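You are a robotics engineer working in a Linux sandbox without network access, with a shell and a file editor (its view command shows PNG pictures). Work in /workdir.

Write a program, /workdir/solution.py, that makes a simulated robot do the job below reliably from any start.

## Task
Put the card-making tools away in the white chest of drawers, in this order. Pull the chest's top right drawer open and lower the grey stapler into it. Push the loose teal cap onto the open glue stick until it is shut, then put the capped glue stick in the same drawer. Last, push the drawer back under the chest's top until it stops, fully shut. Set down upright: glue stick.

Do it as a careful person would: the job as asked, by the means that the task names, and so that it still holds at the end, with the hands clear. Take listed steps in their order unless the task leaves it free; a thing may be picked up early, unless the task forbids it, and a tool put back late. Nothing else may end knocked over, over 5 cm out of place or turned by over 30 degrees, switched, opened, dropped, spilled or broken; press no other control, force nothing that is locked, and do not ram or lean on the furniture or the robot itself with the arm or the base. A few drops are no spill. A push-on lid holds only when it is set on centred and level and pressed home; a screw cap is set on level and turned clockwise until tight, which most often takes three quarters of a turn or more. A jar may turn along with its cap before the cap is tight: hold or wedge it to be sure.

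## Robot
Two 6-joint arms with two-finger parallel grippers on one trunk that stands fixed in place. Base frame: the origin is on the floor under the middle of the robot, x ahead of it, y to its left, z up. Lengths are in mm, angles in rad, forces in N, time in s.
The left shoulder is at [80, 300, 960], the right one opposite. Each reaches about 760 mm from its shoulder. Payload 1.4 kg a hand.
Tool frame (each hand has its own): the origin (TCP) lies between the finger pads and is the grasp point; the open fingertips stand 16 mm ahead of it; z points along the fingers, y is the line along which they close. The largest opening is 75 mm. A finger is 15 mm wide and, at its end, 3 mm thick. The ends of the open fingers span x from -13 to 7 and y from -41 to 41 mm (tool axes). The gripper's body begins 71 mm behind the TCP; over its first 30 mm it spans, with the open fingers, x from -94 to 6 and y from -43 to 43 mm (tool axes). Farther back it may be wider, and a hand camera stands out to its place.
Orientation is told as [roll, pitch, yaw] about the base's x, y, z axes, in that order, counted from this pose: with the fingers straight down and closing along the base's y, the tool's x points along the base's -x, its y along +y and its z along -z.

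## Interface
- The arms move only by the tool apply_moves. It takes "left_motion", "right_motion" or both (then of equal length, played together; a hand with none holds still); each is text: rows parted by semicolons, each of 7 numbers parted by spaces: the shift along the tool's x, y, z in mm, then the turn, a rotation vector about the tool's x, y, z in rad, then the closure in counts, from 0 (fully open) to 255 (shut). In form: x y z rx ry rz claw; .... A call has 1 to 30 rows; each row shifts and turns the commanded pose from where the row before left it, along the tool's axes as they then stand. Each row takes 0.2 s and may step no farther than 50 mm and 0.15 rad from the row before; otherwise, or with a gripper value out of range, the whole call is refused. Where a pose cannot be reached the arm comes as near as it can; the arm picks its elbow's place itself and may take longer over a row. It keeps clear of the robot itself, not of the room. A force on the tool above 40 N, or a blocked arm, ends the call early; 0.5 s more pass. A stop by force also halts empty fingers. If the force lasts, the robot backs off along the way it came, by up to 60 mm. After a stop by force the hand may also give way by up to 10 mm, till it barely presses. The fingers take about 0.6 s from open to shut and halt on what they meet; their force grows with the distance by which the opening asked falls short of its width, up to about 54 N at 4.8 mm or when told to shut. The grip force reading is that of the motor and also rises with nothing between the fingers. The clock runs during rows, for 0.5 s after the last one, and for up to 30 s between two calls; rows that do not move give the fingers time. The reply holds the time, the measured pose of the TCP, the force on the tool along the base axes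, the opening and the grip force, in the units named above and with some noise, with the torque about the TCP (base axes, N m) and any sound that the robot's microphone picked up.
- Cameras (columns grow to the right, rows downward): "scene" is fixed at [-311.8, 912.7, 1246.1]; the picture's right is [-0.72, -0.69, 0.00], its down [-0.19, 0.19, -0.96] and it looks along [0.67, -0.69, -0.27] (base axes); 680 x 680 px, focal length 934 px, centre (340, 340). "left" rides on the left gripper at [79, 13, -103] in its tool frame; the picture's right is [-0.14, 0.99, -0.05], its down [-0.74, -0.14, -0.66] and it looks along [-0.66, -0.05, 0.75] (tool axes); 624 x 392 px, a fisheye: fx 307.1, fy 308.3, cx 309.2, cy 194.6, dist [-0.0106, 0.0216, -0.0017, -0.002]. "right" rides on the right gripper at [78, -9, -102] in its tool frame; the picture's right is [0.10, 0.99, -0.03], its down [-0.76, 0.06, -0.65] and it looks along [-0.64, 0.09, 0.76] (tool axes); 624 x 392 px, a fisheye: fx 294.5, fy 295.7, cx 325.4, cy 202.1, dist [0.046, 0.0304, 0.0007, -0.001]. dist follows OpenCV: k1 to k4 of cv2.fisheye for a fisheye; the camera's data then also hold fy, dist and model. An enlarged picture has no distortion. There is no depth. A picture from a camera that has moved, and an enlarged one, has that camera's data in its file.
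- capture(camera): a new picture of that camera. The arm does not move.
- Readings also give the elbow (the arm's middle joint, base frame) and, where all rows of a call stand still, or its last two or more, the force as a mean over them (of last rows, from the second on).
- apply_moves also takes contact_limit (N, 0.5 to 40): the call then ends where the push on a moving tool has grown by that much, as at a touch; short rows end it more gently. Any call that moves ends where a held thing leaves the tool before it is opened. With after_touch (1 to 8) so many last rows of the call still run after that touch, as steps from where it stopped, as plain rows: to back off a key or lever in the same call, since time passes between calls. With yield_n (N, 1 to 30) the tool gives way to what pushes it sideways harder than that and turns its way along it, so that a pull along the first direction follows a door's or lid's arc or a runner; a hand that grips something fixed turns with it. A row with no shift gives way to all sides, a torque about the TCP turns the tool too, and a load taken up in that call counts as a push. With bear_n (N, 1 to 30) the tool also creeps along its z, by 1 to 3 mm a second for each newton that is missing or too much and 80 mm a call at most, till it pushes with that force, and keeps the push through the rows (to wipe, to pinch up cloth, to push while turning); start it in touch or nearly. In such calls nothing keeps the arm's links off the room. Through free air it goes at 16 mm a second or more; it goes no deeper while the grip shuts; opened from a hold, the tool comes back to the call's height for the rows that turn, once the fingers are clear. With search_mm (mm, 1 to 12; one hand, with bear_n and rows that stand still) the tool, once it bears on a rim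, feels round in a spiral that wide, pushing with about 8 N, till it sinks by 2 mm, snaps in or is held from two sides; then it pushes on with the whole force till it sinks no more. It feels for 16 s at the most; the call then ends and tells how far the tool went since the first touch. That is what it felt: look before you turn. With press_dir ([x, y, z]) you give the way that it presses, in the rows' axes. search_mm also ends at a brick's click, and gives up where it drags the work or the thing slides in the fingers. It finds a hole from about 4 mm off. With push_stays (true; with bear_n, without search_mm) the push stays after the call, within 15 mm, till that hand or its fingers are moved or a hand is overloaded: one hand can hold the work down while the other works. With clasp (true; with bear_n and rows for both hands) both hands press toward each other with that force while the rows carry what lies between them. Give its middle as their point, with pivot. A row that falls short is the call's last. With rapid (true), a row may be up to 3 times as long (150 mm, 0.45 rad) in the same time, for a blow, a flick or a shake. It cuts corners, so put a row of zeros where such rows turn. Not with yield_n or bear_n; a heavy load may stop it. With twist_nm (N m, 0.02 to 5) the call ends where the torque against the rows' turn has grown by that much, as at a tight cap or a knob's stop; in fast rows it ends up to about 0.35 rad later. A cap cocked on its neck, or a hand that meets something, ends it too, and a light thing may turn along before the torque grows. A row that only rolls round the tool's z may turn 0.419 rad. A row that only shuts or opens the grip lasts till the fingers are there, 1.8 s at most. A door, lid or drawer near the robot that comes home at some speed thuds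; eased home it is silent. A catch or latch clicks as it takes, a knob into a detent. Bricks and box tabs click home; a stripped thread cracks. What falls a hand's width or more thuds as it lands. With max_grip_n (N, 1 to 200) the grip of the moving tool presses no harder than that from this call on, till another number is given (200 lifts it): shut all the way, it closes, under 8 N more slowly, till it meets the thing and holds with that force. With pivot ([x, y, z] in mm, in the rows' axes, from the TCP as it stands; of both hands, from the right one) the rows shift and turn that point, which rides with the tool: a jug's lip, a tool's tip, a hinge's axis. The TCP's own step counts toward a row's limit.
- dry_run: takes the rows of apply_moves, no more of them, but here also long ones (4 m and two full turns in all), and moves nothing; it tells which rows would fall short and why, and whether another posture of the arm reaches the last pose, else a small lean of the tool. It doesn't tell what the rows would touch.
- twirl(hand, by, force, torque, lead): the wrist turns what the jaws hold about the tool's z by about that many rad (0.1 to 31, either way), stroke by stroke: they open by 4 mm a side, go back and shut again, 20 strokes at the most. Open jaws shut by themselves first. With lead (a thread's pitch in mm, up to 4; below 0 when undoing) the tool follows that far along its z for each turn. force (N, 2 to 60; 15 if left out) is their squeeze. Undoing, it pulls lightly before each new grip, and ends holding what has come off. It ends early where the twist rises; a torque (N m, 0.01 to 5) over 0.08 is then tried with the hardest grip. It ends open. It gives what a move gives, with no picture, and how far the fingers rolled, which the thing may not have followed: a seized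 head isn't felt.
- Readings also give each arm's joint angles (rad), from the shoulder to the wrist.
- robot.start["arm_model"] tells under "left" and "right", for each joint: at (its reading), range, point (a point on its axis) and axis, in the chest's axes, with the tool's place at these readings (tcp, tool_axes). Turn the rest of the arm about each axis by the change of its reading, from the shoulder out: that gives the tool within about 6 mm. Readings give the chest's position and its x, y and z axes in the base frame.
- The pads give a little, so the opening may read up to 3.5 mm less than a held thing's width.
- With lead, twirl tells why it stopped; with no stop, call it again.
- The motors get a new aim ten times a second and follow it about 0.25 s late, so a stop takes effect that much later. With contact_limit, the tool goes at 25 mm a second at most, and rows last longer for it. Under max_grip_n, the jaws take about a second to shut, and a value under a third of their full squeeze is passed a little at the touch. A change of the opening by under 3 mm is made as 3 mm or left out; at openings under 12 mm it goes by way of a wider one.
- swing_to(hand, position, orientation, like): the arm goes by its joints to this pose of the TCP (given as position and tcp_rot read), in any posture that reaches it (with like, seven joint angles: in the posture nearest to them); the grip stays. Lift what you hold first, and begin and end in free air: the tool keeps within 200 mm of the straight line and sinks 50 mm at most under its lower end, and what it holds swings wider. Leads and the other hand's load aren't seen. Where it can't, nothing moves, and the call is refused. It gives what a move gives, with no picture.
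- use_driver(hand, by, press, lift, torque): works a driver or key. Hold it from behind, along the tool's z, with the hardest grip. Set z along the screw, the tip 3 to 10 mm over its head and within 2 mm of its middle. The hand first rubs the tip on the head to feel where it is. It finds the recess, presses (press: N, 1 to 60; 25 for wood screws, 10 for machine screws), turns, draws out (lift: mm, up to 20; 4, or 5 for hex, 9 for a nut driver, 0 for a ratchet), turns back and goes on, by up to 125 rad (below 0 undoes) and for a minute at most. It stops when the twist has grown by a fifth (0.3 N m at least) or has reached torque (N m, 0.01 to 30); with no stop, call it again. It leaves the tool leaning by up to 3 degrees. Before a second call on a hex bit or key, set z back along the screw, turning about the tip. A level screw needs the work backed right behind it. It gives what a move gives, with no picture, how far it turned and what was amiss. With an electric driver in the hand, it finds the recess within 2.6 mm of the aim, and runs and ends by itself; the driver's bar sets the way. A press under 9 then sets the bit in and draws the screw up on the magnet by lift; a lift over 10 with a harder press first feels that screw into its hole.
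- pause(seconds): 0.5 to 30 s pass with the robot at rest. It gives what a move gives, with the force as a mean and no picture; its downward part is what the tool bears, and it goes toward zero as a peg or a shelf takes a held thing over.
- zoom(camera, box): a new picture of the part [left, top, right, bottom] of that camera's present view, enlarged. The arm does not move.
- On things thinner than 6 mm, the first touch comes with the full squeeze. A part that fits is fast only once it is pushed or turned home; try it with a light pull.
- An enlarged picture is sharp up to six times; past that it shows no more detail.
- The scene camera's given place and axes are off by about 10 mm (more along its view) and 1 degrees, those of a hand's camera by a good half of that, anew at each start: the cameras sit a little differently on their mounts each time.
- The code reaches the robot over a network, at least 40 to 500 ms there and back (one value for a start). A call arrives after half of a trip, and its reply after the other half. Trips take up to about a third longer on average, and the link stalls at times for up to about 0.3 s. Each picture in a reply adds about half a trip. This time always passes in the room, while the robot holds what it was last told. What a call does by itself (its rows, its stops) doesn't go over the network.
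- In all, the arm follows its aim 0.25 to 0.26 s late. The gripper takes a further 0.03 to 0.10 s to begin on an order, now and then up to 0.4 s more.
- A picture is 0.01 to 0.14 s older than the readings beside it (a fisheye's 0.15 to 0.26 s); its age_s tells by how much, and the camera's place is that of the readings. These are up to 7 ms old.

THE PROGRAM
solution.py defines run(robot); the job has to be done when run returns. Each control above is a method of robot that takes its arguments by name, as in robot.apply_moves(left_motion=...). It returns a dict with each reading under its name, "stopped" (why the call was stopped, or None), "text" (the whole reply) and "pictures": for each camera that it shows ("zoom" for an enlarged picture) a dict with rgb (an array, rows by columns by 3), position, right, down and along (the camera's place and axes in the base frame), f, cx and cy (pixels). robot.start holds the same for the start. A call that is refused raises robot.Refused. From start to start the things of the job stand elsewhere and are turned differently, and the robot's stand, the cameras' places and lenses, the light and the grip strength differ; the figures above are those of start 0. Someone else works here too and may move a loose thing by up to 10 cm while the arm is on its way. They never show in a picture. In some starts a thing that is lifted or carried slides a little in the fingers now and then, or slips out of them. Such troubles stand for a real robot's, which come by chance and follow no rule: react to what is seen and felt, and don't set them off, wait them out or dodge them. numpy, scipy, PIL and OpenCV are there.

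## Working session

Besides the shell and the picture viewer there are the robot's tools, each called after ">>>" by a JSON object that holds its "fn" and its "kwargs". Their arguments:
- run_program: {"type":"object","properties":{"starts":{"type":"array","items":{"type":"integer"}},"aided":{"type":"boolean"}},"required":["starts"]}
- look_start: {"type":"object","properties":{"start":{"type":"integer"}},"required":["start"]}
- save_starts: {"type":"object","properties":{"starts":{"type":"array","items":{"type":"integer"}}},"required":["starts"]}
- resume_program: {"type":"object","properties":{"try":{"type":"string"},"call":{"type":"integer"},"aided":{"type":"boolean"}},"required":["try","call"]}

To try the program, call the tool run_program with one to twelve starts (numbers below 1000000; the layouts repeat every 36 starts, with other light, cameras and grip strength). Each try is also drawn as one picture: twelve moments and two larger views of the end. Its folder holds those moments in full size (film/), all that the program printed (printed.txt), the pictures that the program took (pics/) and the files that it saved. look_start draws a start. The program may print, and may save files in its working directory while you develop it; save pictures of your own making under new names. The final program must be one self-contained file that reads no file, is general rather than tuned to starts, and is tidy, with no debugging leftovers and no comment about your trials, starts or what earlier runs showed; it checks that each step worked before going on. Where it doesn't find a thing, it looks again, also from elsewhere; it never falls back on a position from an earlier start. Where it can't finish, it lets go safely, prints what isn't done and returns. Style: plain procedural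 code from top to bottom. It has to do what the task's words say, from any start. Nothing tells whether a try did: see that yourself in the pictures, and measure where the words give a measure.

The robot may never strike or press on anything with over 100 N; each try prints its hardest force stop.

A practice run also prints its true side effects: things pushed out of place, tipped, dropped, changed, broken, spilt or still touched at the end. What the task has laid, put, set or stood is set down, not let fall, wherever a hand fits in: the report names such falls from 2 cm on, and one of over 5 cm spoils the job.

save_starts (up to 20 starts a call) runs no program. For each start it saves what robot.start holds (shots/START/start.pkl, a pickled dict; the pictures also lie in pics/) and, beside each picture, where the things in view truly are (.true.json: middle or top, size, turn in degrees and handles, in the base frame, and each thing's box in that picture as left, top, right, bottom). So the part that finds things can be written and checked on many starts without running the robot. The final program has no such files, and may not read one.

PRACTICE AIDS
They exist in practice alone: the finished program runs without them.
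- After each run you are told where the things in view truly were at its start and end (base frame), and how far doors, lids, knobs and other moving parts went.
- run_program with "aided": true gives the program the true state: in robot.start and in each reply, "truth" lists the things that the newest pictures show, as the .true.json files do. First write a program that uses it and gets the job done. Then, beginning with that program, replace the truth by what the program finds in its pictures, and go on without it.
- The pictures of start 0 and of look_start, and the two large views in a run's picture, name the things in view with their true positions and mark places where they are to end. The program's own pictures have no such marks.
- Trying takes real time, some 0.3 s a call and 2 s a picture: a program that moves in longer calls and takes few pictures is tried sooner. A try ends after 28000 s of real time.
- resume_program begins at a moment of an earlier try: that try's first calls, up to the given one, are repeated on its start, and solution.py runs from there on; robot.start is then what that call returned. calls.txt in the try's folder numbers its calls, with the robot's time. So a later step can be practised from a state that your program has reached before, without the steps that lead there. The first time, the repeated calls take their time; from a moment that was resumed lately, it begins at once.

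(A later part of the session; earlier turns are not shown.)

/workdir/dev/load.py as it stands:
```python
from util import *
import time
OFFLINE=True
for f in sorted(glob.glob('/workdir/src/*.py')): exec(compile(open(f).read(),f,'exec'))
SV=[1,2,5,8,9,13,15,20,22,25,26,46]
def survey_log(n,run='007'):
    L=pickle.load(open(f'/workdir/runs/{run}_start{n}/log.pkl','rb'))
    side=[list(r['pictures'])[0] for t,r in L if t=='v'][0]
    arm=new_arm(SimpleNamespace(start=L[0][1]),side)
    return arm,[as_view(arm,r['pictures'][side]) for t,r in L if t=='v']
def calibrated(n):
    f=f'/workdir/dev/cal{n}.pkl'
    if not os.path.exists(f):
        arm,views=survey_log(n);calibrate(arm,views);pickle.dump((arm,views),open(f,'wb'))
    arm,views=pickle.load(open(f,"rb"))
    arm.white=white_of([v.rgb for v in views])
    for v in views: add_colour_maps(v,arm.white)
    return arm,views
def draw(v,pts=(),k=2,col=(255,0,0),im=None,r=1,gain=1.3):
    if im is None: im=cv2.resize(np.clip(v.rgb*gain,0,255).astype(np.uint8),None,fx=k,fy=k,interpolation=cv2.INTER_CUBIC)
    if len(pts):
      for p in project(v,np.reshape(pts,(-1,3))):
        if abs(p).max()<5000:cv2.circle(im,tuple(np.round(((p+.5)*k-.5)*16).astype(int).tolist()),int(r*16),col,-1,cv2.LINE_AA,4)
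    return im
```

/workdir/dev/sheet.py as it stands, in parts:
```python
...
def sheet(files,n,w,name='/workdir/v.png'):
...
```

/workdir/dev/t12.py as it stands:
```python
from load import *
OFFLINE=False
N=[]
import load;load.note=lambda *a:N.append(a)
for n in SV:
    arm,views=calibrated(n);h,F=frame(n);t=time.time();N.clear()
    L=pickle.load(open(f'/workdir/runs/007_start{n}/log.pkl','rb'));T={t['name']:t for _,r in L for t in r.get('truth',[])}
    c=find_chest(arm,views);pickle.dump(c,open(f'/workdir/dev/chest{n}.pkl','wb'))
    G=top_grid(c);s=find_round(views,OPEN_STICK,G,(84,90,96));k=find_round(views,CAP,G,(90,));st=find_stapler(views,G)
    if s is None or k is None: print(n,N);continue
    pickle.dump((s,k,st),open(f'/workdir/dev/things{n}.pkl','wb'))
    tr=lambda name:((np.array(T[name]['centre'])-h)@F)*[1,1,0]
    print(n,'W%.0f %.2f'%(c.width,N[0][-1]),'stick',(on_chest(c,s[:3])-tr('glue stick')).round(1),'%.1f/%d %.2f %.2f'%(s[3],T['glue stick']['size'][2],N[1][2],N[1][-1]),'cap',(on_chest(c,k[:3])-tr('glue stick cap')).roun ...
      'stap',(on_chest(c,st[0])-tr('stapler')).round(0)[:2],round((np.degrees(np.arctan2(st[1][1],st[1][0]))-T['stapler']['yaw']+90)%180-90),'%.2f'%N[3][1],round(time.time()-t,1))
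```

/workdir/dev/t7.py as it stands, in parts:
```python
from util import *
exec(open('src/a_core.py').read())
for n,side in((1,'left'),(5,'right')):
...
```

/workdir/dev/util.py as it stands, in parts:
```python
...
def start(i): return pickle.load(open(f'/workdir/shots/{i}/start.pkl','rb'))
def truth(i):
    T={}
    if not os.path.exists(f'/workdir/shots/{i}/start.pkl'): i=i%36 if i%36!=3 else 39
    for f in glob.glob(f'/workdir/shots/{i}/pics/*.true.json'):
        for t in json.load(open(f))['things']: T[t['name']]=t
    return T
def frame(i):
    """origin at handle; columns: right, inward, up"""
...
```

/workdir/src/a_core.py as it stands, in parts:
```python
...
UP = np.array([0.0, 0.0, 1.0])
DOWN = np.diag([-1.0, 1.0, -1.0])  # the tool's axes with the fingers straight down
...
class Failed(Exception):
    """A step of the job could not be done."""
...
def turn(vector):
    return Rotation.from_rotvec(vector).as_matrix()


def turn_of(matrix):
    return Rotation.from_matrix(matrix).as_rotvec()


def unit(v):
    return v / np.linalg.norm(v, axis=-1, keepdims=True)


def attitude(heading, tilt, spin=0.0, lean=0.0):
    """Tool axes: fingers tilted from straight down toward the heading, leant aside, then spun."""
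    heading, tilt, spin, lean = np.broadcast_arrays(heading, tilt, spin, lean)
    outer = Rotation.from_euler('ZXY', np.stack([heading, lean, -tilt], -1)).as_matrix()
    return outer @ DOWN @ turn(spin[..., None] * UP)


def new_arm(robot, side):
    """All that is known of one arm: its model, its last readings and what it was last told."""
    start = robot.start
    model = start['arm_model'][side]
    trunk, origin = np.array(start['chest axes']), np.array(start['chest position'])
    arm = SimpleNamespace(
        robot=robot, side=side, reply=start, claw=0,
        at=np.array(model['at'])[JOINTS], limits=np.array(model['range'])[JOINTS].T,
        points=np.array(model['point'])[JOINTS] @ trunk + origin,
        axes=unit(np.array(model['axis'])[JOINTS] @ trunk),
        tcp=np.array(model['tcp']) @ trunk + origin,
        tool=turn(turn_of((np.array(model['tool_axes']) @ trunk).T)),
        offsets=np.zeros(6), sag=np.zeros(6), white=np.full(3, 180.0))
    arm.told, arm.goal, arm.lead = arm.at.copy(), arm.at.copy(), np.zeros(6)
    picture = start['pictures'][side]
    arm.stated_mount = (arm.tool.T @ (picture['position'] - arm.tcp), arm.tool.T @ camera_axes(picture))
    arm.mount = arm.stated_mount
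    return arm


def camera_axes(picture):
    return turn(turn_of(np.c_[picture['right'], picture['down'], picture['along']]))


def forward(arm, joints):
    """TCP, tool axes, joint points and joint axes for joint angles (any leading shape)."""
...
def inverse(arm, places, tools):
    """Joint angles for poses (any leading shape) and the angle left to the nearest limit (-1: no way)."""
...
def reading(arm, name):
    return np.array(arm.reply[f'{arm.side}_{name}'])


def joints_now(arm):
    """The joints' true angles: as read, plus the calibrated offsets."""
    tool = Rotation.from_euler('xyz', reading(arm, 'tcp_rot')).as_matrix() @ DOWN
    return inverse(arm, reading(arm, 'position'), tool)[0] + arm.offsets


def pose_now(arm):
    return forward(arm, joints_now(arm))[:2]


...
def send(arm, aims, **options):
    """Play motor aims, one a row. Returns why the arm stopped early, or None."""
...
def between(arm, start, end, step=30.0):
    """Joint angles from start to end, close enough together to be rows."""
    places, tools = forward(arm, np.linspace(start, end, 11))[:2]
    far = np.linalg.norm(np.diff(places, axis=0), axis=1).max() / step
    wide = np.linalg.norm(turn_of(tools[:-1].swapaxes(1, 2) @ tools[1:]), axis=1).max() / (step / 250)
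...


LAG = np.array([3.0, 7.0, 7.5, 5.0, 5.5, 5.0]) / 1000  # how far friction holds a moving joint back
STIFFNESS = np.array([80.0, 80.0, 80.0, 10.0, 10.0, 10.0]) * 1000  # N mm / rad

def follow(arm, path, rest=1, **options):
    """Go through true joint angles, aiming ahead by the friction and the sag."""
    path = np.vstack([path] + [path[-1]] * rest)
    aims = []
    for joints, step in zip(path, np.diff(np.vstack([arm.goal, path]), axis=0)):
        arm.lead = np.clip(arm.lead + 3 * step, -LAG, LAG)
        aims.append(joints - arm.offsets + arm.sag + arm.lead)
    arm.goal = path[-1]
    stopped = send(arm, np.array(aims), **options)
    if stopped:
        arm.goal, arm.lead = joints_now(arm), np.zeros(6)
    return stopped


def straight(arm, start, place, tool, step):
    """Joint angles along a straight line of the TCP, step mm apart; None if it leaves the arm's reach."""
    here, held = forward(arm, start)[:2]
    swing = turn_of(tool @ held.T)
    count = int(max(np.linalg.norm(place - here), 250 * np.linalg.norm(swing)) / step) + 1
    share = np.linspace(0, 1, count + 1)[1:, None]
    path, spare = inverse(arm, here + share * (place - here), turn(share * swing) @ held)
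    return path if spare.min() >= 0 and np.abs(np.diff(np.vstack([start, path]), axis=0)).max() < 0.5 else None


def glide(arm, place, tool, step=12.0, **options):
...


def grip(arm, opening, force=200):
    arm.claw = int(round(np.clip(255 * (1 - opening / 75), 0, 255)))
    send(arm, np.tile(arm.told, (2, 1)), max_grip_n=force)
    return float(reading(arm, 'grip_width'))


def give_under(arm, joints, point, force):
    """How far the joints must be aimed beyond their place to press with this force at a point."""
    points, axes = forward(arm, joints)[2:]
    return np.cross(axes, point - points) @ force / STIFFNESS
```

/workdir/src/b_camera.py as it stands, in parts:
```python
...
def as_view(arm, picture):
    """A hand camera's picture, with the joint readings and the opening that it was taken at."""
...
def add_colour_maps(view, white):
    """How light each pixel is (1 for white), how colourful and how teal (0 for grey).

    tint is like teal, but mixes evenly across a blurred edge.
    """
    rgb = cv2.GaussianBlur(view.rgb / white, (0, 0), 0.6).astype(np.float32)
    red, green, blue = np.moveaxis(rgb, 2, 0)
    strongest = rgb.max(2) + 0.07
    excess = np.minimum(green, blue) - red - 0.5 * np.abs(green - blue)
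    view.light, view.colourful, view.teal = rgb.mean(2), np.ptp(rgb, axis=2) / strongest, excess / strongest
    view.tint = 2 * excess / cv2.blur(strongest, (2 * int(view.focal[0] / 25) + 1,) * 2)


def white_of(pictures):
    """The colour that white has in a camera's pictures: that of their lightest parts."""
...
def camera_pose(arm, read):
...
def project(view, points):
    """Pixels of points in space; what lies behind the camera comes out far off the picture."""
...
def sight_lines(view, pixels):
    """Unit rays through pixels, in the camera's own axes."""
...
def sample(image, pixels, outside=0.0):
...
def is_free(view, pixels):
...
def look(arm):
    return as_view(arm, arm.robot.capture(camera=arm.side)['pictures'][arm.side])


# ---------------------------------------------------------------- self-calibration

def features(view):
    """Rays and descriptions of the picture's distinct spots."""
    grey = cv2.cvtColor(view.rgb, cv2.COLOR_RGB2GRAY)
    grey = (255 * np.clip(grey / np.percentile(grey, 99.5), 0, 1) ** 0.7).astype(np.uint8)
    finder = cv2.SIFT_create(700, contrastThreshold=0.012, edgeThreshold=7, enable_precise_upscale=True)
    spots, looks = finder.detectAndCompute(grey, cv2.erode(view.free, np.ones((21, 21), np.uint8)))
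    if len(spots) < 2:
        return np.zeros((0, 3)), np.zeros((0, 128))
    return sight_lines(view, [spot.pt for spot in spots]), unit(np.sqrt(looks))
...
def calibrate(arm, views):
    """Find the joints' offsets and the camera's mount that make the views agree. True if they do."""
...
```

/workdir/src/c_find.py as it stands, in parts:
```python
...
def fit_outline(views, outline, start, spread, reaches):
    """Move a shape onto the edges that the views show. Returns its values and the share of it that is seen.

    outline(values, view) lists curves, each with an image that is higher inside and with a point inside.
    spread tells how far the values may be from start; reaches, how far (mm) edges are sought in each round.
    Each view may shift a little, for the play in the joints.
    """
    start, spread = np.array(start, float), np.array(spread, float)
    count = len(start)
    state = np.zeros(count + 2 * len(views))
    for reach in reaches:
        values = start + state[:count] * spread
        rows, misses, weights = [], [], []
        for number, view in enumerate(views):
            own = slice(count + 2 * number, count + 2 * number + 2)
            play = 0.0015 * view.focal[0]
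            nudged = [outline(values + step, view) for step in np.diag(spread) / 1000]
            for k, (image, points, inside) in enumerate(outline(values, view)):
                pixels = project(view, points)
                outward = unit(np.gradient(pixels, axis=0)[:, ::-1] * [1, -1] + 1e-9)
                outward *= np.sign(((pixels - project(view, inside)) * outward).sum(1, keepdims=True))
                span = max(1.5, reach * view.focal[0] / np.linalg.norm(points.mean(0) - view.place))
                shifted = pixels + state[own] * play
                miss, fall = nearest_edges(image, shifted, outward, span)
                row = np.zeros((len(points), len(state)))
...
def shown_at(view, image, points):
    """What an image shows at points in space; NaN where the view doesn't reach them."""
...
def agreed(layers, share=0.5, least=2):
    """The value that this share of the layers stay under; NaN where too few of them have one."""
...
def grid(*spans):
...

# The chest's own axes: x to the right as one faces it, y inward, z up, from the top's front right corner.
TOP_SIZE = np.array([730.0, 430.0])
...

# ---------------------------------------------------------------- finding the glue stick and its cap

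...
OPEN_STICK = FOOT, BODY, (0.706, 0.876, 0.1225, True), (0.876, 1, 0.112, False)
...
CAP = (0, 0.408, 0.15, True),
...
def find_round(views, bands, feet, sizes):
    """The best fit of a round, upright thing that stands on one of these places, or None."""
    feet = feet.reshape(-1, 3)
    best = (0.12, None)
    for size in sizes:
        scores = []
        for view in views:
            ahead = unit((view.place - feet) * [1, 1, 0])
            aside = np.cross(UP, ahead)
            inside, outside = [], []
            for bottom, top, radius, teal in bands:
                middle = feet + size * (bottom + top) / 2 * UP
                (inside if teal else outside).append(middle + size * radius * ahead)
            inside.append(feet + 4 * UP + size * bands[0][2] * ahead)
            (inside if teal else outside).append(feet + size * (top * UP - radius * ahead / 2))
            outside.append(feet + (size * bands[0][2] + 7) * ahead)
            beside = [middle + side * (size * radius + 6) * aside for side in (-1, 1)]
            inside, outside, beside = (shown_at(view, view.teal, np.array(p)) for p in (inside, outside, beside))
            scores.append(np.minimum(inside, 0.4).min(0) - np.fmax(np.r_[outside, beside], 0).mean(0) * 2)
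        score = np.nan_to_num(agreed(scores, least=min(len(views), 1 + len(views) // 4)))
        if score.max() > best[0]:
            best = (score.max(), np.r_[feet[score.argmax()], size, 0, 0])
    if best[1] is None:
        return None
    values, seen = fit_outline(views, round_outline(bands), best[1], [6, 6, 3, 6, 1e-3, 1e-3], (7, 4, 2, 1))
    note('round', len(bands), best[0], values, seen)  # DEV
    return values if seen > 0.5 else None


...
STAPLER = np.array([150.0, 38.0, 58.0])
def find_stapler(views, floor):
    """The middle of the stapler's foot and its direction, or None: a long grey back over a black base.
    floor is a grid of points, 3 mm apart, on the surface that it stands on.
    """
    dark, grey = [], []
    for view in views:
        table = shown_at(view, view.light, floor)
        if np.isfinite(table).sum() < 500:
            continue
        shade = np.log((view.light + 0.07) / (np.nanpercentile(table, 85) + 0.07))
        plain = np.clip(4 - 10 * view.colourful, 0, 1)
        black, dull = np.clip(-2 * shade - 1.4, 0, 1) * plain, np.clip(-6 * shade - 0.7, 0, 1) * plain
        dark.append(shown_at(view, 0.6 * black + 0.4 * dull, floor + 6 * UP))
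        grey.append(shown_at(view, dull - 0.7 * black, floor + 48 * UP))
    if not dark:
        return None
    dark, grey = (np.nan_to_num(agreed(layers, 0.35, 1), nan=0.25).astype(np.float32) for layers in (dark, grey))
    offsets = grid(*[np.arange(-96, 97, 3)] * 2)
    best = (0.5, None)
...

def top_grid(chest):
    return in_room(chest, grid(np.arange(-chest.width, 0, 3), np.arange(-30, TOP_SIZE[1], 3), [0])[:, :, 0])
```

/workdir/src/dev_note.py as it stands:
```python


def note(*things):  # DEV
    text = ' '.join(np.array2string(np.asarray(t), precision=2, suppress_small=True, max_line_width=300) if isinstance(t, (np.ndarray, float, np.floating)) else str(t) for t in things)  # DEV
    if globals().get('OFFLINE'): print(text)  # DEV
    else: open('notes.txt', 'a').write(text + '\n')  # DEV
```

```bash
cd /workdir && python - <<'E'
s=open('src/b_camera.py').read()
s=s.replace("how colourful and how teal","how blue and how teal").replace("view.light, view.colourful, view.teal = rgb.mean(2), np.ptp(rgb, axis=2) / strongest, excess / strongest","view.light, view.blue, view.teal = rgb.mean(2), (blue - red) / strongest, excess / strongest")
s=s.replace('''    return as_view(arm, arm.robot.capture(camera=arm.side)['pictures'][arm.side])
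''','''    return as_view(arm, arm.robot.capture(camera=arm.side)['pictures'][arm.side])


def look_closely(arm, point, size):
    """An enlarged view of what lies within size mm round a point."""
    whole = as_view(arm, arm.robot.start['pictures'][arm.side])
    whole.place, whole.axes = camera_pose(arm, joints_now(arm) - arm.offsets)
    corner = np.array(whole.rgb.shape[1::-1])
    half = min(corner.min() / 2, size / 2 * whole.focal[0] / np.linalg.norm(point - whole.place))
    middle = np.clip(project(whole, point), half, corner - half)
    box = [int(v) for v in np.r_[middle - half, middle + half]]
    return as_view(arm, arm.robot.zoom(camera=arm.side, box=box)['pictures']['zoom'])
''')
open('src/b_camera.py','w').write(s)
s=open('src/c_find.py').read()
s=s.replace("""    start, spread = np.array(start, float), np.array(spread, float)
    count = len(start)
""","""    spread = np.diag(spread) if np.ndim(spread) == 1 else spread
    count = len(spread)
""").replace("start + state[:count] * spread","start + state[:count] @ spread").replace("np.diag(spread) / 1000","spread / 1000")
s=s.replace("spread tells how far the values may be from start; reaches, how far (mm) edges are sought in each round.\n    Each view","spread tells how far the values may be from start (one by one, or as rows of joint changes).\n    reaches tells how far (mm) edges are sought in each round. Each view")
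a=s.index("# The chest's own axes");b=s.index("# ---------------------------------------------------------------- finding the glue")
s=s[:a]+'''# The chest's own axes: x to the right as one faces it, y inward, z up, from the middle of the top's front edge.
TOP_SIZE = np.array([732.0, 430.0])


def chest_at(values):
    return SimpleNamespace(origin=np.array(values[:3]), yaw=values[3], axes=turn(values[3] * UP), width=values[4])


def in_room(chest, points):
    return chest.origin + np.asarray(points, float) @ chest.axes.T


def on_chest(chest, points):
    return (points - chest.origin) @ chest.axes


def top_outline(values, view):
    chest = chest_at(values)
    right = np.array([chest.width / 2, 0, 0])
    side = np.linspace([0, 15, 0], [0, 0.8 * TOP_SIZE[1], 0], 14)
    edges = (np.linspace(right, -right, 32)[1:-1], [0, 5, 0]), (side + right, [-5, 0, 0]), (side - right, [5, 0, 0])
    return [(view.plain, in_room(chest, edge), in_room(chest, edge + inward)) for edge, inward in edges]


def find_chest(arm, views):
    """The chest's top: a light rectangle whose edges lie at the same place in all views. None if there is none."""
    cell, half = 6.0, 150
    span = np.arange(-half, half + 1) * cell
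    wide, deep = np.round(TOP_SIZE / cell).astype(int)
    for view in views:
        view.plain = np.where(cv2.dilate(view.blue, np.ones((5, 5))) > 0.2, np.nan, view.light)
    best = (0, None)
    for height in range(800, 900, 15):
        floor = grid(span, span, [height])[:, :, 0] + arm.points[0] * [1, 1, 0]
        slopes = np.array([np.gradient(np.log(shown_at(view, view.plain, floor) + 0.07)) for view in views])
        slopes = np.nan_to_num(agreed(slopes)).transpose(1, 2, 0)
        slopes /= np.maximum(np.linalg.norm(slopes, axis=2, keepdims=True), 0.12)
        for yaw in np.radians(np.arange(-180, 180, 1.5)):
            axes = turn(yaw * UP)[:2, :2]
            back = np.c_[axes[::-1, ::-1], half - axes[::-1, ::-1] @ [half, half]]
            turned = cv2.warpAffine(slopes @ axes, back, slopes.shape[:2], flags=cv2.WARP_INVERSE_MAP + cv2.INTER_LINEAR)
            sides = cv2.boxFilter(turned[..., 0], -1, (deep, 3), anchor=(0, 1), normalize=False)
            front = cv2.boxFilter(turned[..., 1], -1, (3, wide), anchor=(1, wide - 1), normalize=False)
            score = front[wide:] - sides[wide:] + ndimage.maximum_filter1d(sides, 3, axis=0)[:-wide]
            score[:, :half] = 0
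            if score.max() > best[0]:
                middle = (np.unravel_index(score.argmax(), score.shape) + np.array([wide / 2 - half, -half])) * cell
                best = (score.max(), [*(arm.points[0][:2] + axes @ middle), height, yaw, TOP_SIZE[0]])
    if best[1] is None:
        return None
    values, seen = fit_outline(views, top_outline, best[1], [10, 10, 15, 0.03, 8], (14, 8, 4, 3))
    note('chest', best[0], np.array(best[1]), values, seen)  # DEV
    return chest_at(values) if seen > 0.5 else None


def top_grid(chest):
    span = np.arange(-chest.width / 2, chest.width / 2, 3)
    return in_room(chest, grid(span, np.arange(-30, TOP_SIZE[1], 3), [0])[:, :, 0])


'''+s[b:]
s=s[:s.rindex("\n\ndef top_grid")]
s=s.replace("np.clip(4 - 10 * view.colourful, 0, 1)","np.clip(2.8 - 10 * view.blue, 0, 1)")
open('src/c_find.py','w').write(s)
E
cd dev; python t12.py | cut -c1-260; cat > t16.py <<'E'
from load import *
ims=[]
for n in (1,20,25):
    arm,views=calibrated(n);c=pickle.load(open(f'chest{n}.pkl','rb'));s,k,st=pickle.load(open(f'things{n}.pkl','rb'))
    c.origin[2]=s[2];h=in_room(c,[179,-26,-107])
    vs=[v for v in views if is_free(v,project(v,h[None]))[0]]
    print(n,len(vs))
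    for v in (vs*4)[:4]:
        d=unit(np.cross(c.axes[:,0],v.place-h));g=grid(np.arange(-50,50,.6),np.arange(-130,130,.6));P=h+g[...,1:]*c.axes[:,0]+g[...,:1]*d
        im=np.clip(np.stack([sample(v.rgb[...,k],project(v,P)) for k in range(3)],-1)*1.6,0,255).astype(np.uint8).copy()
        for x in (-80,0,80):cv2.circle(im,(int((x+130)/.6),int(50/.6)),2,(255,0,0),-1)
        ims.append(im)
sheet(ims,4,434)
E
python t16.py
```

```text
1 W735 0.92 stick [184.9 -26.6   7.9] 91.7/97 0.32 0.83 cap [183.5 -26.8   6.9] 88.6 0.38 0.99 stap [183. -27.] -1 1.14 5.0
2 W735 0.97 stick [181.3 -26.8   4.2] 79.7/85 0.31 0.83 cap [181.2 -26.5   2.7] 77.8 0.28 1.00 stap [178. -26.] -3 1.15 5.2
5 [('chest', np.float64(506.57337445498916), array([ 357.41, -676.81,  845.  ,   -2.46,  732.  ]), array([ 361.86, -684.58,  837.52,   -2.46,  735.44]), np.float64(0.9333333333333333)), ('round', 4, np.float64(0.3358968663041221), array([ 642.22, -523.54,  837
8 W726 0.96 stick [187.5 -25.5   4.3] 87.3/92 0.24 0.85 cap [186.8 -26.6   2.6] 85.2 0.33 0.96 stap [181. -27.] -2 1.21 5.5
9 W737 0.99 stick [180.6 -25.3   4.6] 80.2/86 0.31 0.88 cap [180.8 -25.5   4.2] 73.7 0.16 1.00 stap [180. -31.] 4 1.21 5.4
13 W740 0.93 stick [179.9 -26.4   5.1] 89.8/94 0.17 0.82 cap [179.7 -26.    3.3] 85.7 0.40 0.96 stap [177. -28.] 3 1.12 5.3
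15 W738 0.98 stick [171.8 -21.6   1.4] 83.9/89 0.34 0.87 cap [171.3 -20.9   0.8] 75.8 0.16 1.00 stap [173. -29.] 1 1.05 4.9
20 W737 0.94 stick [172.9 -24.1   0.9] 87.4/94 0.34 0.90 cap [171.3 -22.9   0.1] 81.3 0.32 1.00 stap [175. -26.] 5 1.09 4.7
22 [('chest', np.float64(525.3581018439435), array([395.17, 287.37, 830.  ,  -0.79, 732.  ]), array([397.26, 290.82, 831.47,  -0.78, 739.73]), np.float64(0.9295726606657615)), ('round', 4, np.float64(0.34992326935977147), array([441.77, 484.9 , 836.86,  80.32,
25 W731 0.94 stick [189.9 -28.8   6.4] 78.8/84 0.37 0.89 cap [189.6 -29.5   6.2] 75.0 0.15 1.00 stap [189. -28.] -3 1.15 4.9
26 W740 0.87 stick [175.2 -21.6   2.2] 89.6/95 0.37 0.94 cap [174.8 -21.7   1.3] 82.5 0.35 1.00 stap [175. -24.] 7 0.95 4.8
46 W725 0.94 stick [187.3 -27.6   5.7] 77.8/83 0.38 0.80 cap [187.3 -27.1   5.8] 73.7 0.17 1.00 stap [183. -30.] -2 1.17 5.0
1 7
20 7
25 9
```

View /workdir/v.png

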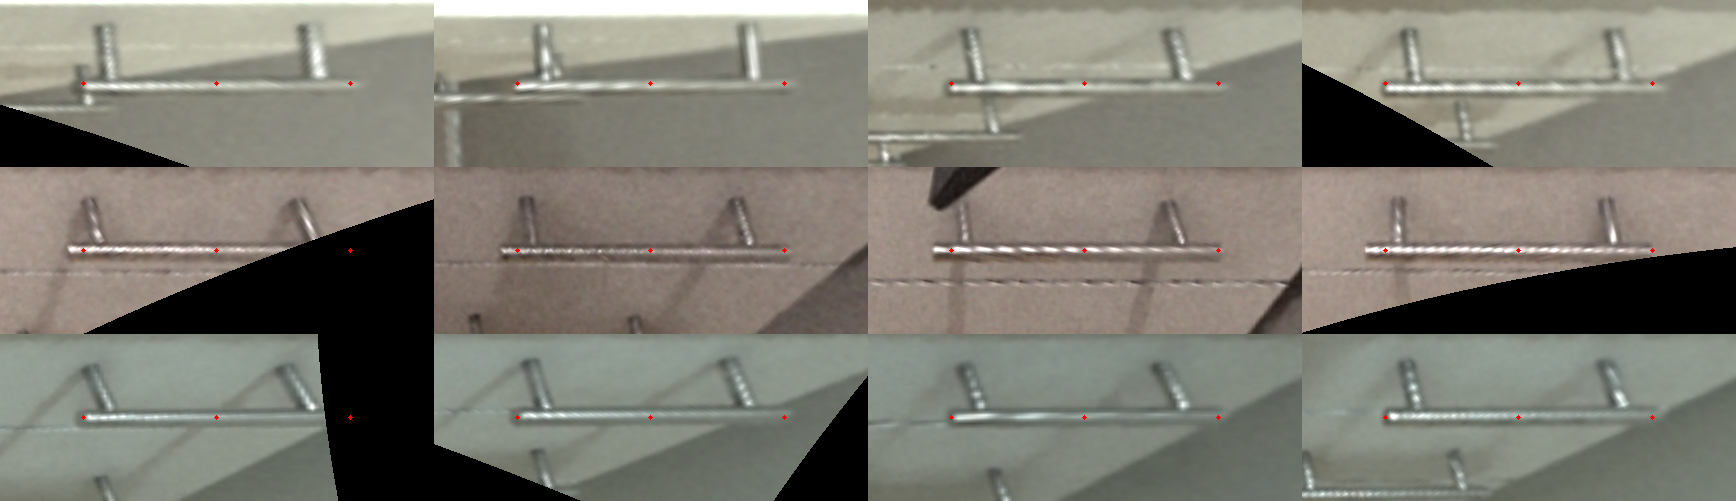

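```bash
cd /workdir/dev && cat > t17.py <<'E'
from load import *
def sides(st):
    p=st['pictures']['scene']
    v=SimpleNamespace(rgb=p['rgb'],dist=None,focal=np.full(2,p['f']),centre=np.array([p['cx'],p['cy']]),place=np.array(p['position']),axes=camera_axes(p))
    add_colour_maps(v,white_of(v.rgb))
    px=np.argwhere((v.teal>.2))[:,::-1];d=sight_lines(v,px)@v.axes.T
    P=v.place+d*((860-v.place[2])/np.minimum(d[:,2],-1e-3))[:,None]
    out=[]
    for s in (1,-1):
        m=(s*P[:,1]>300)&(np.linalg.norm(P[:,:2]-[60,300*s],axis=1)<900);out.append(int(m.sum()))
    return out,len(P)
for i in sorted(int(x) for x in os.listdir('/workdir/shots') if x!='3'):
    o=sides(start(i));print(i,'L' if frame(i)[0][1]>0 else 'R',*o,end=' | ')
E
python t17.py
```

```text
0 L [2396, 0] 2396 | 1 L [2452, 0] 2452 | 2 L [603, 0] 603 | 4 L [239, 0] 239 | 5 R [0, 281] 392 | 6 R [0, 434] 961 | 7 L [1776, 0] 1779 | 8 L [635, 0] 635 | 9 L [272, 0] 272 | 10 L [1846, 0] 1846 | 11 L [1417, 0] 1417 | 12 R [0, 807] 807 | 13 L [2152, 0] 2152 | 14 L [1611, 0] 1611 | 15 R [0, 807] 807 | 16 L [1070, 0] 1070 | 17 R [0, 236] 236 | 18 R [0, 529] 534 | 19 L [1043, 0] 1476 | 20 R [0, 407] 896 | 21 R [0, 740] 740 | 22 L [751, 0] 751 | 23 R [0, 395] 405 | 24 L [439, 0] 439 | 25 L [590, 0] 590 | 26 R [0, 398] 1265 | 27 L [92, 0] 92 | 28 R [0, 459] 459 | 29 L [552, 0] 552 | 30 L [2040, 0] 2150 | 31 L [280, 0] 280 | 32 L [1195, 0] 1195 | 33 L [1482, 0] 1482 | 34 L [796, 0] 796 | 35 L [825, 0] 825 | 36 L [2187, 0] 2187 | 37 L [2412, 0] 2412 | 39 L [200, 0] 200 | 41 R [0, 140] 435 | 48 R [0, 861] 861 | 51 R [0, 840] 840 | 72 L [1084, 0] 1084 | 75 L [230, 0] 2743 | 
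```

```bash
cd /workdir && python - <<'E'
s=open('src/a_core.py').read()
a=s.index("def follow(");b=s.index("def straight(")
s=s[:a]+'''def give_under(arm, joints, force):
    """How far the soft joints give way to a force on the TCP."""
    tcp, _, points, axes = forward(arm, joints)
    return np.cross(axes, tcp - points) @ force / STIFFNESS


def follow(arm, path, push=None, rest=1):
    """Go through true joint angles, aiming ahead for friction, sag and the force that the hand is to exert."""
    pushes = np.linspace(arm.push, arm.push if push is None else push, len(path) + 1)[1:]
    aims = []
    for joints, force in zip(path, pushes):
        arm.lead = np.clip(arm.lead + 3 * (joints - arm.goal), -LAG, LAG)
        arm.goal, arm.push = joints, force
        aims.append(joints - arm.offsets + arm.sag + arm.lead + give_under(arm, joints, force))
    stopped = send(arm, np.array(aims + aims[-1:] * rest))
    if stopped:
        arm.goal, arm.lead, arm.push = joints_now(arm), np.zeros(6), np.zeros(3)
        raise Failed(stopped)


'''+s[b:]
s=s[:s.rindex("\n\ndef give_under")]
s=s.replace("white=np.full(3, 180.0))","push=np.zeros(3), white=np.full(3, 180.0))")
s=s.replace('''def grip(arm, opening, force=200):
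''','''def miss(arm):
    """The way from where the TCP is to where it should be."""
    return forward(arm, arm.goal)[0] - pose_now(arm)[0]


def settle(arm, within=2.5):
    """In free air, learn by how much the joints rest off their aims, and make up for it."""
    for _ in range(4):
        if np.linalg.norm(miss(arm)) < within:
            return
        error = arm.goal - joints_now(arm)
        arm.sag = np.clip(arm.sag + 0.5 * error, -0.03, 0.03)
        arm.lead = np.clip(arm.lead + 2 * error, -LAG, LAG)
        follow(arm, [arm.goal])


def grip(arm, opening, force=200):
''')
open('src/a_core.py','w').write(s)
s=open('src/c_find.py').read()
s=s.replace("feet + size * (top * UP - radius * ahead / 2)","feet + size * top * UP")
s+='''

# ---------------------------------------------------------------- finding the handle

HANDLE = np.array([179.0, -26.0, -107.0])  # the middle of the shut top right drawer's bar, in the chest's axes


def drawer_opening(views, chest, handle, span):
    """How far the drawer's bar, a shining ridge with dark edges, stands out from its shut place, or None."""
    pulls = np.arange(*span, 0.5)
    bar = handle + grid(np.arange(-75, 76, 5), -pulls, [0])[:, :, 0] @ chest.axes.T
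    ridges = []
    for view in views:
        across = unit(np.cross(chest.axes[:, 0], bar - view.place))
        left, middle, right = (np.log(shown_at(view, view.light, bar + k * across) + 0.07) for k in (-5, 0, 5))
        ridges.append(agreed(middle - np.maximum(left, right), 0.4, least=8))
    ridge = np.nan_to_num(agreed(ridges, 0.3, least=min(len(views), 2)))
    note('bar', pulls[ridge.argmax()], ridge.max(), ridge[np.abs(pulls - pulls[ridge.argmax()]) > 12].max())  # DEV
    return pulls[ridge.argmax()] if ridge.max() > 0.06 else None
'''
open('src/c_find.py','w').write(s)
E
cat > src/d_plan.py <<'E'


# ---------------------------------------------------------------- keeping clear

# Balls that cover the hand: x, y, z in tool axes and radius. A finger's y counts from its pad.
FINGER_BALLS = np.array([[0, 1, 10, 7], [-3, 4, -2, 9], [-5, 9, -18, 11], [-25, 6, -22, 9], [-6, 13, -36, 14],
                         [-40, 8, -40, 11], [-8, 16, -54, 17], [-45, 10, -56, 13], [-80, 6, -58, 13]])
BODY_BALLS = np.array([[x, y, -86, 22] for x in (-13, -44, -75) for y in (-24, 0, 24)] + [
    [-44, 0, -125, 33], [-44, 0, -166, 40], [15, 0, -123, 12], [50, 0, -123, 14], [98, 0, -123, 30]])

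# The top right drawer's inside, from the middle of its bar, in the chest's axes.
INSIDE = np.array([[-155.0, 52.0, -80.0], [155.0, 400.0, 80.0]])


def block(origin, axes, low, high, rounding=0.0):
    low, high = np.array(low, float), np.array(high, float)
    return origin + axes @ (low + high) / 2, axes, (high - low) / 2 - rounding, rounding


def block_of(thing):
    if thing.bands is None:
        return block(thing.foot, turn(thing.yaw * UP), STAPLER * [-0.5, -0.5, 0], STAPLER * [0.5, 0.5, 1])
    radius, height = 0.152 * thing.size, thing.bands[-1][1] * thing.size
    return block(thing.foot, np.eye(3), [-radius, -radius, -9], [radius, radius, height + 6], radius)


def obstacles(job, but=()):
    """Blocks that the arm keeps off: its stand, the chest, the space around the chest, the drawer, the things."""
    chest = job.chest
    (left, front, floor), (right, back, rim) = INSIDE
    around = [([-370, 0, -900], [370, 900, 0]), ([-270, -34, -116], [-88, 0, -98]), ([-270, -34, -900], [270, 0, -270]),
              ([378, -900, -900], [900, 900, 900]), ([-900, -900, -900], [-385, 900, -50]),
              ([-900, 10, -900], [-400, 900, 115]), ([-900, 140, 325], [900, 900, 900])]
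    drawer = [([left - 22, 30, floor - 20], [right + 22, front, rim]), ([-86, -7, -7], [86, 30, 7]),
              ([left - 14, front, floor], [left, back, rim]), ([right, front, floor], [right + 14, back, rim]),
              ([left, front, floor - 20], [right, back, floor])]
    blocks = [block(np.zeros(3), np.eye(3), [-150, -460, 845], [145, 460, 895])]
    blocks += [block(chest.origin, chest.axes, *corners) for corners in around]
    blocks += [block(bar_at(job, job.opened), chest.axes, *corners) for corners in drawer if 'drawer' not in but]
    return blocks + [block_of(thing) for name, thing in job.things.items() if name not in but]


def bar_at(job, opened):
    return job.handle - np.multiply.outer(opened, job.chest.axes[:, 1])


def gap_to(blocks, points):
    gaps = []
    for middle, axes, half, rounding in blocks:
        beyond = np.abs((points - middle) @ axes) - half
        gaps.append(np.linalg.norm(np.maximum(beyond, 0), axis=-1) + np.minimum(beyond.max(-1), 0) - rounding)
    return np.min(gaps, axis=0)


def clearance(arm, blocks, joints, opening, load=()):
    """The least gap between the blocks and the arm with its load (balls), for joint angles of any leading shape."""
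    fingers = FINGER_BALLS + [0, opening / 2, 0, 0]
    balls = np.vstack([fingers, fingers * [1, -1, 1, 1], BODY_BALLS, *load])
    tcp, tool, points, _ = forward(arm, joints)
    hand = tcp[..., None, :] + balls[:, :3] @ tool.swapaxes(-1, -2)
    forearm = np.linspace(points[..., 2, :], points[..., 3, :], 6, axis=-2)
    links = np.concatenate([forearm, points[..., 4:5, :]], -2)
    return np.minimum((gap_to(blocks, hand) - balls[:, 3]).min(-1), gap_to(blocks, links).min(-1) - 45)


def ease(arm, blocks, places, tools, opening):
    """How freely the arm takes each set of poses (along the last leading axis): 1 is at ease, under 0 impossible."""
    joints, spare = inverse(arm, places, tools)
    gap = clearance(arm, blocks, joints, opening)
    return np.minimum(np.minimum((spare - 0.04) / 0.2, (gap - 3) / 15), 1).min(-1)


def easiest(eases, costs, what):
    """The number of the choice that is both free and cheap."""
    if eases.max() < 0:
        raise Failed(f'the arm has no room to {what}')
    return np.where(eases < 0, np.inf, costs + (1 - eases) ** 2).argmin()


def travel(job, place, tool):
    """Take the empty hand to a pose, straight by the joints or by way of one more posture."""
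    arm, blocks = job.arm, obstacles(job)
    end, spare = inverse(arm, place, tool)
    if spare < 0:
        raise Failed('a place is out of reach')
    opening = float(reading(arm, 'grip_width'))
    ends = clearance(arm, blocks, np.array([arm.goal, end]), opening)
    ramp = np.linspace(0, 40, 15)
    wanted = np.minimum(np.r_[ends[0] - 3 + ramp, ends[1] - 3 + ramp[::-1]], 25)
    detours = np.random.default_rng(0).normal(size=(400, 6)) * np.linspace(0, 1, 400)[:, None] * [0.3, 0.5, 0.5, 0.4, 0.3, 0.3]
    vias = np.clip((arm.goal + end) / 2 + detours, arm.limits[0] + [0, 0, 0.4, 0, 0, 0] + 0.05, arm.limits[1] - 0.05)
    paths = np.concatenate([np.linspace(arm.goal, vias, 15, axis=1), np.linspace(vias, end, 15, axis=1)], 1)
    gaps = clearance(arm, blocks, paths, opening)
    best = (np.maximum(wanted - gaps, 0).max(1) + 10 * np.linalg.norm(detours, axis=1)).argmin()
    if gaps[best].min() < min(ends.min() - 4, 5):
        raise Failed('there is no clear way for the arm')
    follow(arm, np.vstack([between(arm, arm.goal, vias[best]), between(arm, vias[best], end)]), rest=2)


def azimuth(arm, place):
    return np.arctan2(place[..., 1] - arm.points[0, 1], place[..., 0] - arm.points[0, 0])


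def level(angle):
    return np.stack([np.cos(angle), np.sin(angle), np.zeros_like(angle)], -1)


def choices(*spans):
    return grid(*spans).reshape(-1, len(spans)).T
E
cat > src/e_job.py <<'E'


# ---------------------------------------------------------------- looking round

# Hand poses for a look round: reach from the arm's base, height, tilt, spin and lean.
SURVEY = [(270, 1040, 0.25, 0, 0), (320, 1120, 0.5, 0.3, 0), (230, 1015, 0.15, -0.35, 0.2), (310, 1050, 0.35, -0.7, -0.15),
          (270, 1070, 0.3, 0, -0.35), (220, 1020, 0.25, 0.6, 0), (310, 1080, 0.4, 0.5, 0.35), (260, 1015, 0.15, 0, 0.3),
          (280, 1110, 0.45, -0.4, 0.1), (300, 1020, 0.3, -0.6, 0), (270, 1030, 0.2, 0, 0), (310, 1070, 0.4, -0.2, 0.4)]


def likely_sides(robot):
    """Both arms' names; first that of the arm beside which the scene camera shows more teal."""
    picture = robot.start['pictures']['scene']
    view = SimpleNamespace(rgb=picture['rgb'], dist=None, focal=np.full(2, picture['f']),
                           centre=np.array([picture['cx'], picture['cy']]))
    add_colour_maps(view, white_of(view.rgb))
    teal = view.teal > 0.2
    rays = sight_lines(view, np.argwhere(teal)[:, ::-1]) @ camera_axes(picture).T
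    points = picture['position'] + rays * (860 - picture['position'][2]) / np.minimum(rays[:, 2:], -0.001)
    near = (np.abs(points[:, 1]) > 300) & (np.hypot(points[:, 0] - 60, np.abs(points[:, 1]) - 300) < 850)
    vote = (np.sign(points[:, 1]) * (view.teal[teal] - 0.2))[near].sum()
    return ['left', 'right'] if vote >= 0 else ['right', 'left']


def look_round(arm, shift):
    """Raise the hand and take pictures from varied poses over this arm's side."""
    place, tool = forward(arm, arm.goal)[:2]
    if place[2] < 1000:
        glide(arm, np.r_[place[:2], 1010], turn(0.35 * level(azimuth(arm, place) - np.pi / 2)) @ tool, 20)
    views = []
    angles = np.linspace(1.35, -0.15, len(SURVEY)) if arm.side == 'left' else np.linspace(0, -1.35, len(SURVEY))
    for angle, (reach, height, tilt, spin, lean) in zip(angles + shift, SURVEY):
        place = arm.points[0] * [1, 1, 0] + reach * level(angle) + height * UP
        follow(arm, between(arm, arm.goal, inverse(arm, place, attitude(angle, tilt, spin, lean))[0]), rest=2)
        views.append(look(arm))
    return views


def sight(job, name, views, floor):
    """Find a thing among the places of floor and note where it is. True if it is found."""
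    if name == 'stapler':
        found = find_stapler(views, floor)
        if found is not None:
            job.things[name] = SimpleNamespace(bands=None, foot=found[0], yaw=np.arctan2(*found[1][1::-1]))
    else:
        bands = CAP if name == 'cap' else OPEN_STICK
        found = find_round(views, bands, floor, (78, 85, 92))
        if found is not None:
            job.things[name] = SimpleNamespace(bands=bands, foot=found[:3], size=found[3])
    return found is not None


def survey(job):
    """Choose the arm, calibrate it, and find the chest, its handle and the things on it."""
    arms = [new_arm(job.robot, side) for side in likely_sides(job.robot)]
    for job.arm, shift in ((arms[0], 0), (arms[0], 0.25), (arms[1], 0)):
        arm = job.arm
        views = look_round(arm, shift)
        agree = calibrate(arm, views)
        arm.goal = arm.told + arm.offsets - arm.lead
        job.chest = find_chest(arm, views) if agree else None
        if job.chest and [name for name in ('glue stick', 'cap') if sight(job, name, views, top_grid(job.chest) + 3 * UP)]:
            break
    else:
        raise Failed('the chest is not to be seen')
    job.chest.origin[2] = np.mean([thing.foot[2] for thing in job.things.values()])
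    sight(job, 'stapler', views, top_grid(job.chest))
    job.handle = in_room(job.chest, HANDLE)
    job.opened = drawer_opening(views, job.chest, job.handle, (-10, 340)) or 0.0
    job.views = views


# ---------------------------------------------------------------- the drawer

def bar_tool(chest, slant, flip):
    """Tool axes that close across the bar, with the fingers slanted from straight down toward the chest."""
    slant, flip = np.broadcast_arrays(slant, flip)
    return chest.axes @ turn(slant[..., None] * np.array([1.0, 0, 0])) @ DOWN @ turn(flip[..., None] * np.pi * UP)


def plan_pull(job):
    """The grip on the bar that opens the drawer wide: its place along the bar, its slants and the length of the pull."""
    aside, flip, first, last, length = choices([-25, 0, 25], [0, 1], np.arange(0.5, 1.35, 0.2), np.arange(0.3, 1.35, 0.2),
                                               [200, 230, 260, 290])
    share = np.array([0, 0, 0.33, 0.66, 1, 1])
    tools = bar_tool(job.chest, first[:, None] + (last - first)[:, None] * share, flip[:, None])
    places = bar_at(job, length[:, None] * share) + aside[:, None, None] * job.chest.axes[:, 0]
    places -= tools[..., 2] * np.array([45, 0, 0, 0, 0, 45])[:, None]
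    eases = ease(job.arm, obstacles(job, but=['drawer']), places, tools, 36)
    costs = (290 - length) / 100 + np.abs(last - first) + 0.4 * np.abs(np.minimum(first, last) - 1) + np.abs(aside) / 200
    best = easiest(eases, costs, 'pull the drawer')
    note('pull', eases[best], aside[best], flip[best], first[best], last[best], length[best])  # DEV
    return SimpleNamespace(aside=aside[best], flip=flip[best], slants=(first[best], last[best]), length=length[best])


def pull_pose(job, opened, back=0.0):
    tool = bar_tool(job.chest, np.interp(opened, [0, job.pull.length], job.pull.slants), job.pull.flip)
    return bar_at(job, opened) + job.pull.aside * job.chest.axes[:, 0] - back * tool[:, 2], tool


def slide_drawer(job, goal):
    """Move the held drawer to an opening in short steps, pushing as much harder as the hand lags."""
    arm, outward = job.arm, -job.chest.axes[:, 1]
    way = np.sign(goal - job.opened)
    force = 0.0
    for _ in range(60):
        ahead = job.opened + way * min(20, abs(goal - job.opened) + 3)
        glide(arm, *pull_pose(job, ahead), step=7, push=way * force * outward)
        job.opened = (pose_now(arm)[0] - job.handle) @ outward
        note('slide', force, job.opened, miss(arm) @ job.chest.axes, reading(arm, 'ft_force') @ job.chest.axes, reading(arm, 'grip_width'), truly(job, 'top right craft chest drawer'))  # DEV
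        if way * (goal - job.opened) < 2:
            break
        force = np.clip(force + np.clip(0.2 * way * (ahead - job.opened) - 0.3, -3, 3), 0, 32)
E
cat >> src/dev_note.py <<'E'
def truly(job, *names):  # DEV
    T = {t['name']: t for t in job.arm.reply.get('truth', [])}  # DEV
    return ' '.join(str(T[n]['now']) if 'now' in T[n] else str([int(v) for v in T[n]['centre']] + [T[n]['tilt']]) for n in names if n in T)  # DEV
E
cat > dev/t18.py <<'E'
from load import *
def true_job(i):
    T=truth(i);h,F=frame(i);side='left' if h[1]>0 else 'right'
    job=SimpleNamespace(arm=new_arm(SimpleNamespace(start=start(i)),side),things={},opened=0.,handle=h,clutter=[])
    job.chest=chest_at([*(h-F@HANDLE),np.arctan2(F[1,0],F[0,0]),735]);z=job.chest.origin[2]
    f=lambda n:np.r_[T[n]['centre'][:2],z] if n in T else h+F@[-445,82,107];H=T['glue stick']['size'][2]/1.047
    job.things={'stapler':SimpleNamespace(bands=None,foot=f('stapler'),yaw=np.radians(T['stapler']['yaw'])),'glue stick':SimpleNamespace(bands=OPEN_STICK,foot=f('glue stick'),size=H),'cap':SimpleNamespace(bands=CAP,foot=f('glue stick cap'),size=H)}
    return job
if __name__=='__main__':
  for i in (0,1,4,5,6,9,12,14,15,17,25,26,29):
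    t=time.time();print(i,end=' ');plan_pull(true_job(i))
  print(time.time()-t)
E
cd dev && python t18.py
```

```text
0 Traceback (most recent call last):
  File "/workdir/dev/t18.py", line 11, in <module>
    t=time.time();print(i,end=' ');plan_pull(true_job(i))
                                   ~~~~~~~~~^^^^^^^^^^^^^
  File "/workdir/src/e_job.py", line 86, in plan_pull
    tools = bar_tool(job.chest, first[:, None] + (last - first)[:, None] * share, flip[:, None])
  File "/workdir/src/e_job.py", line 78, in bar_tool
    return chest.axes @ turn(slant[..., None] * np.array([1.0, 0, 0])) @ DOWN @ turn(flip[..., None] * np.pi * UP)
                        ~~~~^^^^^^^^^^^^^^^^^^^^^^^^^^^^^^^^^^^^^^^^^^
  File "/workdir/src/a_core.py", line 21, in turn
    return Rotation.from_rotvec(vector).as_matrix()
           ~~~~~~~~~~~~~~~~~~~~^^^^^^^^
  File "scipy/spatial/transform/_rotation.pyx", line 1280, in scipy.spatial.transform._rotation.Rotation.from_rotvec
ValueError: Expected `rot_vec` to have shape (3,) or (N, 3), got (720, 6, 3)
```

```bash
cd /workdir && python - <<'E'
s=open('src/a_core.py').read()
s=s.replace("    return Rotation.from_rotvec(vector).as_matrix()\n","    return Rotation.from_rotvec(np.reshape(vector, (-1, 3))).as_matrix().reshape(np.shape(vector) + (3,))\n")
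s=s.replace("""    heading, tilt, spin, lean = np.broadcast_arrays(heading, tilt, spin, lean)
    outer = Rotation.from_euler('ZXY', np.stack([heading, lean, -tilt], -1)).as_matrix()
    return outer @ DOWN @ turn(spin[..., None] * UP)
""","""    return about(2, heading) @ about(0, lean) @ about(1, -tilt) @ DOWN @ about(2, spin)
""")
s=s.replace("def turn_of(matrix):","def about(axis, angle):\n    return turn(np.multiply.outer(angle, np.eye(3)[axis]))\n\n\ndef turn_of(matrix):")
open('src/a_core.py','w').write(s)
s=open('src/e_job.py').read()
s=s.replace("""    slant, flip = np.broadcast_arrays(slant, flip)
    return chest.axes @ turn(slant[..., None] * np.array([1.0, 0, 0])) @ DOWN @ turn(flip[..., None] * np.pi * UP)
""","""    return chest.axes @ about(0, slant) @ DOWN @ about(2, flip * np.pi)
""")
open('src/e_job.py','w').write(s)
E
sed -i 's/turn(yaw \* UP)/about(2, yaw)/; s/turn(values\[3\] \* UP)/about(2, values[3])/; s/turn(thing.yaw \* UP)/about(2, thing.yaw)/' src/*.py; cd dev && python t18.py
```

```text
0 pull 0.09 25. 0. 1.3 0.5 290.
1 pull 0.09 -25. 0. 1.3 0.5 290.
4 Traceback (most recent call last):
  File "/workdir/dev/t18.py", line 11, in <module>
    t=time.time();print(i,end=' ');plan_pull(true_job(i))
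                                   ~~~~~~~~~^^^^^^^^^^^^^
  File "/workdir/src/e_job.py", line 90, in plan_pull
    best = easiest(eases, costs, 'pull the drawer')
  File "/workdir/src/d_plan.py", line 76, in easiest
    raise Failed(f'the arm has no room to {what}')
load.Failed: the arm has no room to pull the drawer
```

```bash
cd /workdir/dev && python - <<'E'
from t18 import *
for i in (0,4,14,9,17,5,26,25):
    job=true_job(i);arm=job.arm;print('start',i)
    sl=np.arange(.3,1.6,.2)
    for flip in (0,1):
      out=[]
      for o in (0,140,280):
        q,sp=inverse(arm,bar_at(job,o),bar_tool(job.chest,sl,flip));g=clearance(arm,obstacles(job,['drawer']),q,36)
        out.append(' '.join('  -  ' if s<0 else '%.1f/%d'%(s,x) for s,x in zip(sp,g)))
      print(flip,' | '.join(out))
E
```

```text
start 0
0 0.8/-7 1.0/-2 0.9/-1 0.7/0 0.5/1 0.3/4 0.1/7 | 0.8/70 0.8/70 0.8/70 0.6/71 0.5/72 0.2/69   -   | 0.7/33 0.5/17 0.4/7 0.1/11   -     -     -  
1   -     -     -     -     -     -   0.0/7 |   -     -     -     -     -     -     -   |   -     -     -     -     -     -     -  
start 4
0   -     -     -     -     -     -     -   |   -     -     -     -     -     -     -   |   -     -     -     -     -     -     -  
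1   -     -     -     -     -     -   0.2/7 |   -     -     -     -     -     -     -   |   -     -     -     -     -     -     -  
start 14
0   -     -     -     -     -     -     -   |   -     -     -     -     -     -     -   |   -     -     -     -     -     -     -  
1   -     -     -     -     -     -   0.1/7 |   -     -     -     -     -     -     -   |   -     -     -     -     -     -     -  
start 9
0   -   0.5/-2 0.7/-1 0.8/0 0.6/1 0.5/4 0.4/7 | 0.8/74 1.0/73 0.9/73 0.7/73 0.5/74 0.3/78 0.2/96 | 0.9/70 0.9/70 0.8/70 0.6/70 0.4/71 0.3/73   -  
1   -     -     -     -     -   0.1/4 0.1/7 |   -     -     -     -     -     -   0.1/71 |   -     -     -     -     -     -     -  
start 17
0 1.0/-7 1.0/-2 0.9/-1 0.8/0 0.4/1 0.0/4   -   | 0.7/26 0.6/3 0.5/-13 0.4/-7 0.3/-30   -     -   | 0.4/-44 0.4/-34 0.3/-44 0.2/-40 0.1/-50 0.1/-49 0.0/-27
1 0.2/-7 0.2/-2 0.2/-1 0.2/0 0.1/-4   -     -   | 0.0/32 0.0/10   -   0.0/-41   -     -     -   |   -     -     -     -     -     -     -  
start 5
0 0.9/-7 0.9/-2 0.9/-1 0.9/0 0.6/1 0.2/4   -   | 1.0/84 0.8/63 0.7/46 0.6/30 0.3/7   -     -   | 0.6/-31 0.5/-28 0.4/-15 0.3/-29 0.3/-57 0.2/-50 0.0/-50
1 0.2/-7 0.2/-2 0.2/-1 0.3/0 0.3/1   -     -   | 0.1/71 0.1/48 0.1/6 0.1/-30   -     -     -   |   -     -     -     -     -     -     -  
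start 26
0 0.9/-7 1.0/-2 1.0/-1 1.0/0 0.7/1 0.3/4   -   | 0.9/82 0.9/82 0.8/72 0.7/62 0.6/40 0.2/26   -   | 0.6/-2 0.5/-20 0.4/-21 0.3/-4 0.2/-24 0.2/-33 0.0/-47
1 0.1/-7 0.1/-2 0.1/-1 0.2/0 0.2/1 0.1/4   -   |   -     -     -     -   0.0/-20   -     -   |   -     -     -     -     -     -     -  
start 25
0 0.6/-7 0.9/-2 1.0/-1 0.8/0 0.6/1 0.5/4 0.3/7 | 1.0/74 1.1/73 0.9/73 0.7/73 0.5/73 0.3/76 0.1/93 | 1.0/70 1.0/70 0.8/70 0.6/70 0.5/72 0.3/71   -  
1   -     -     -     -     -   0.1/4   -   |   -     -     -     -     -     -     -   |   -     -     -     -     -     -     -  
```

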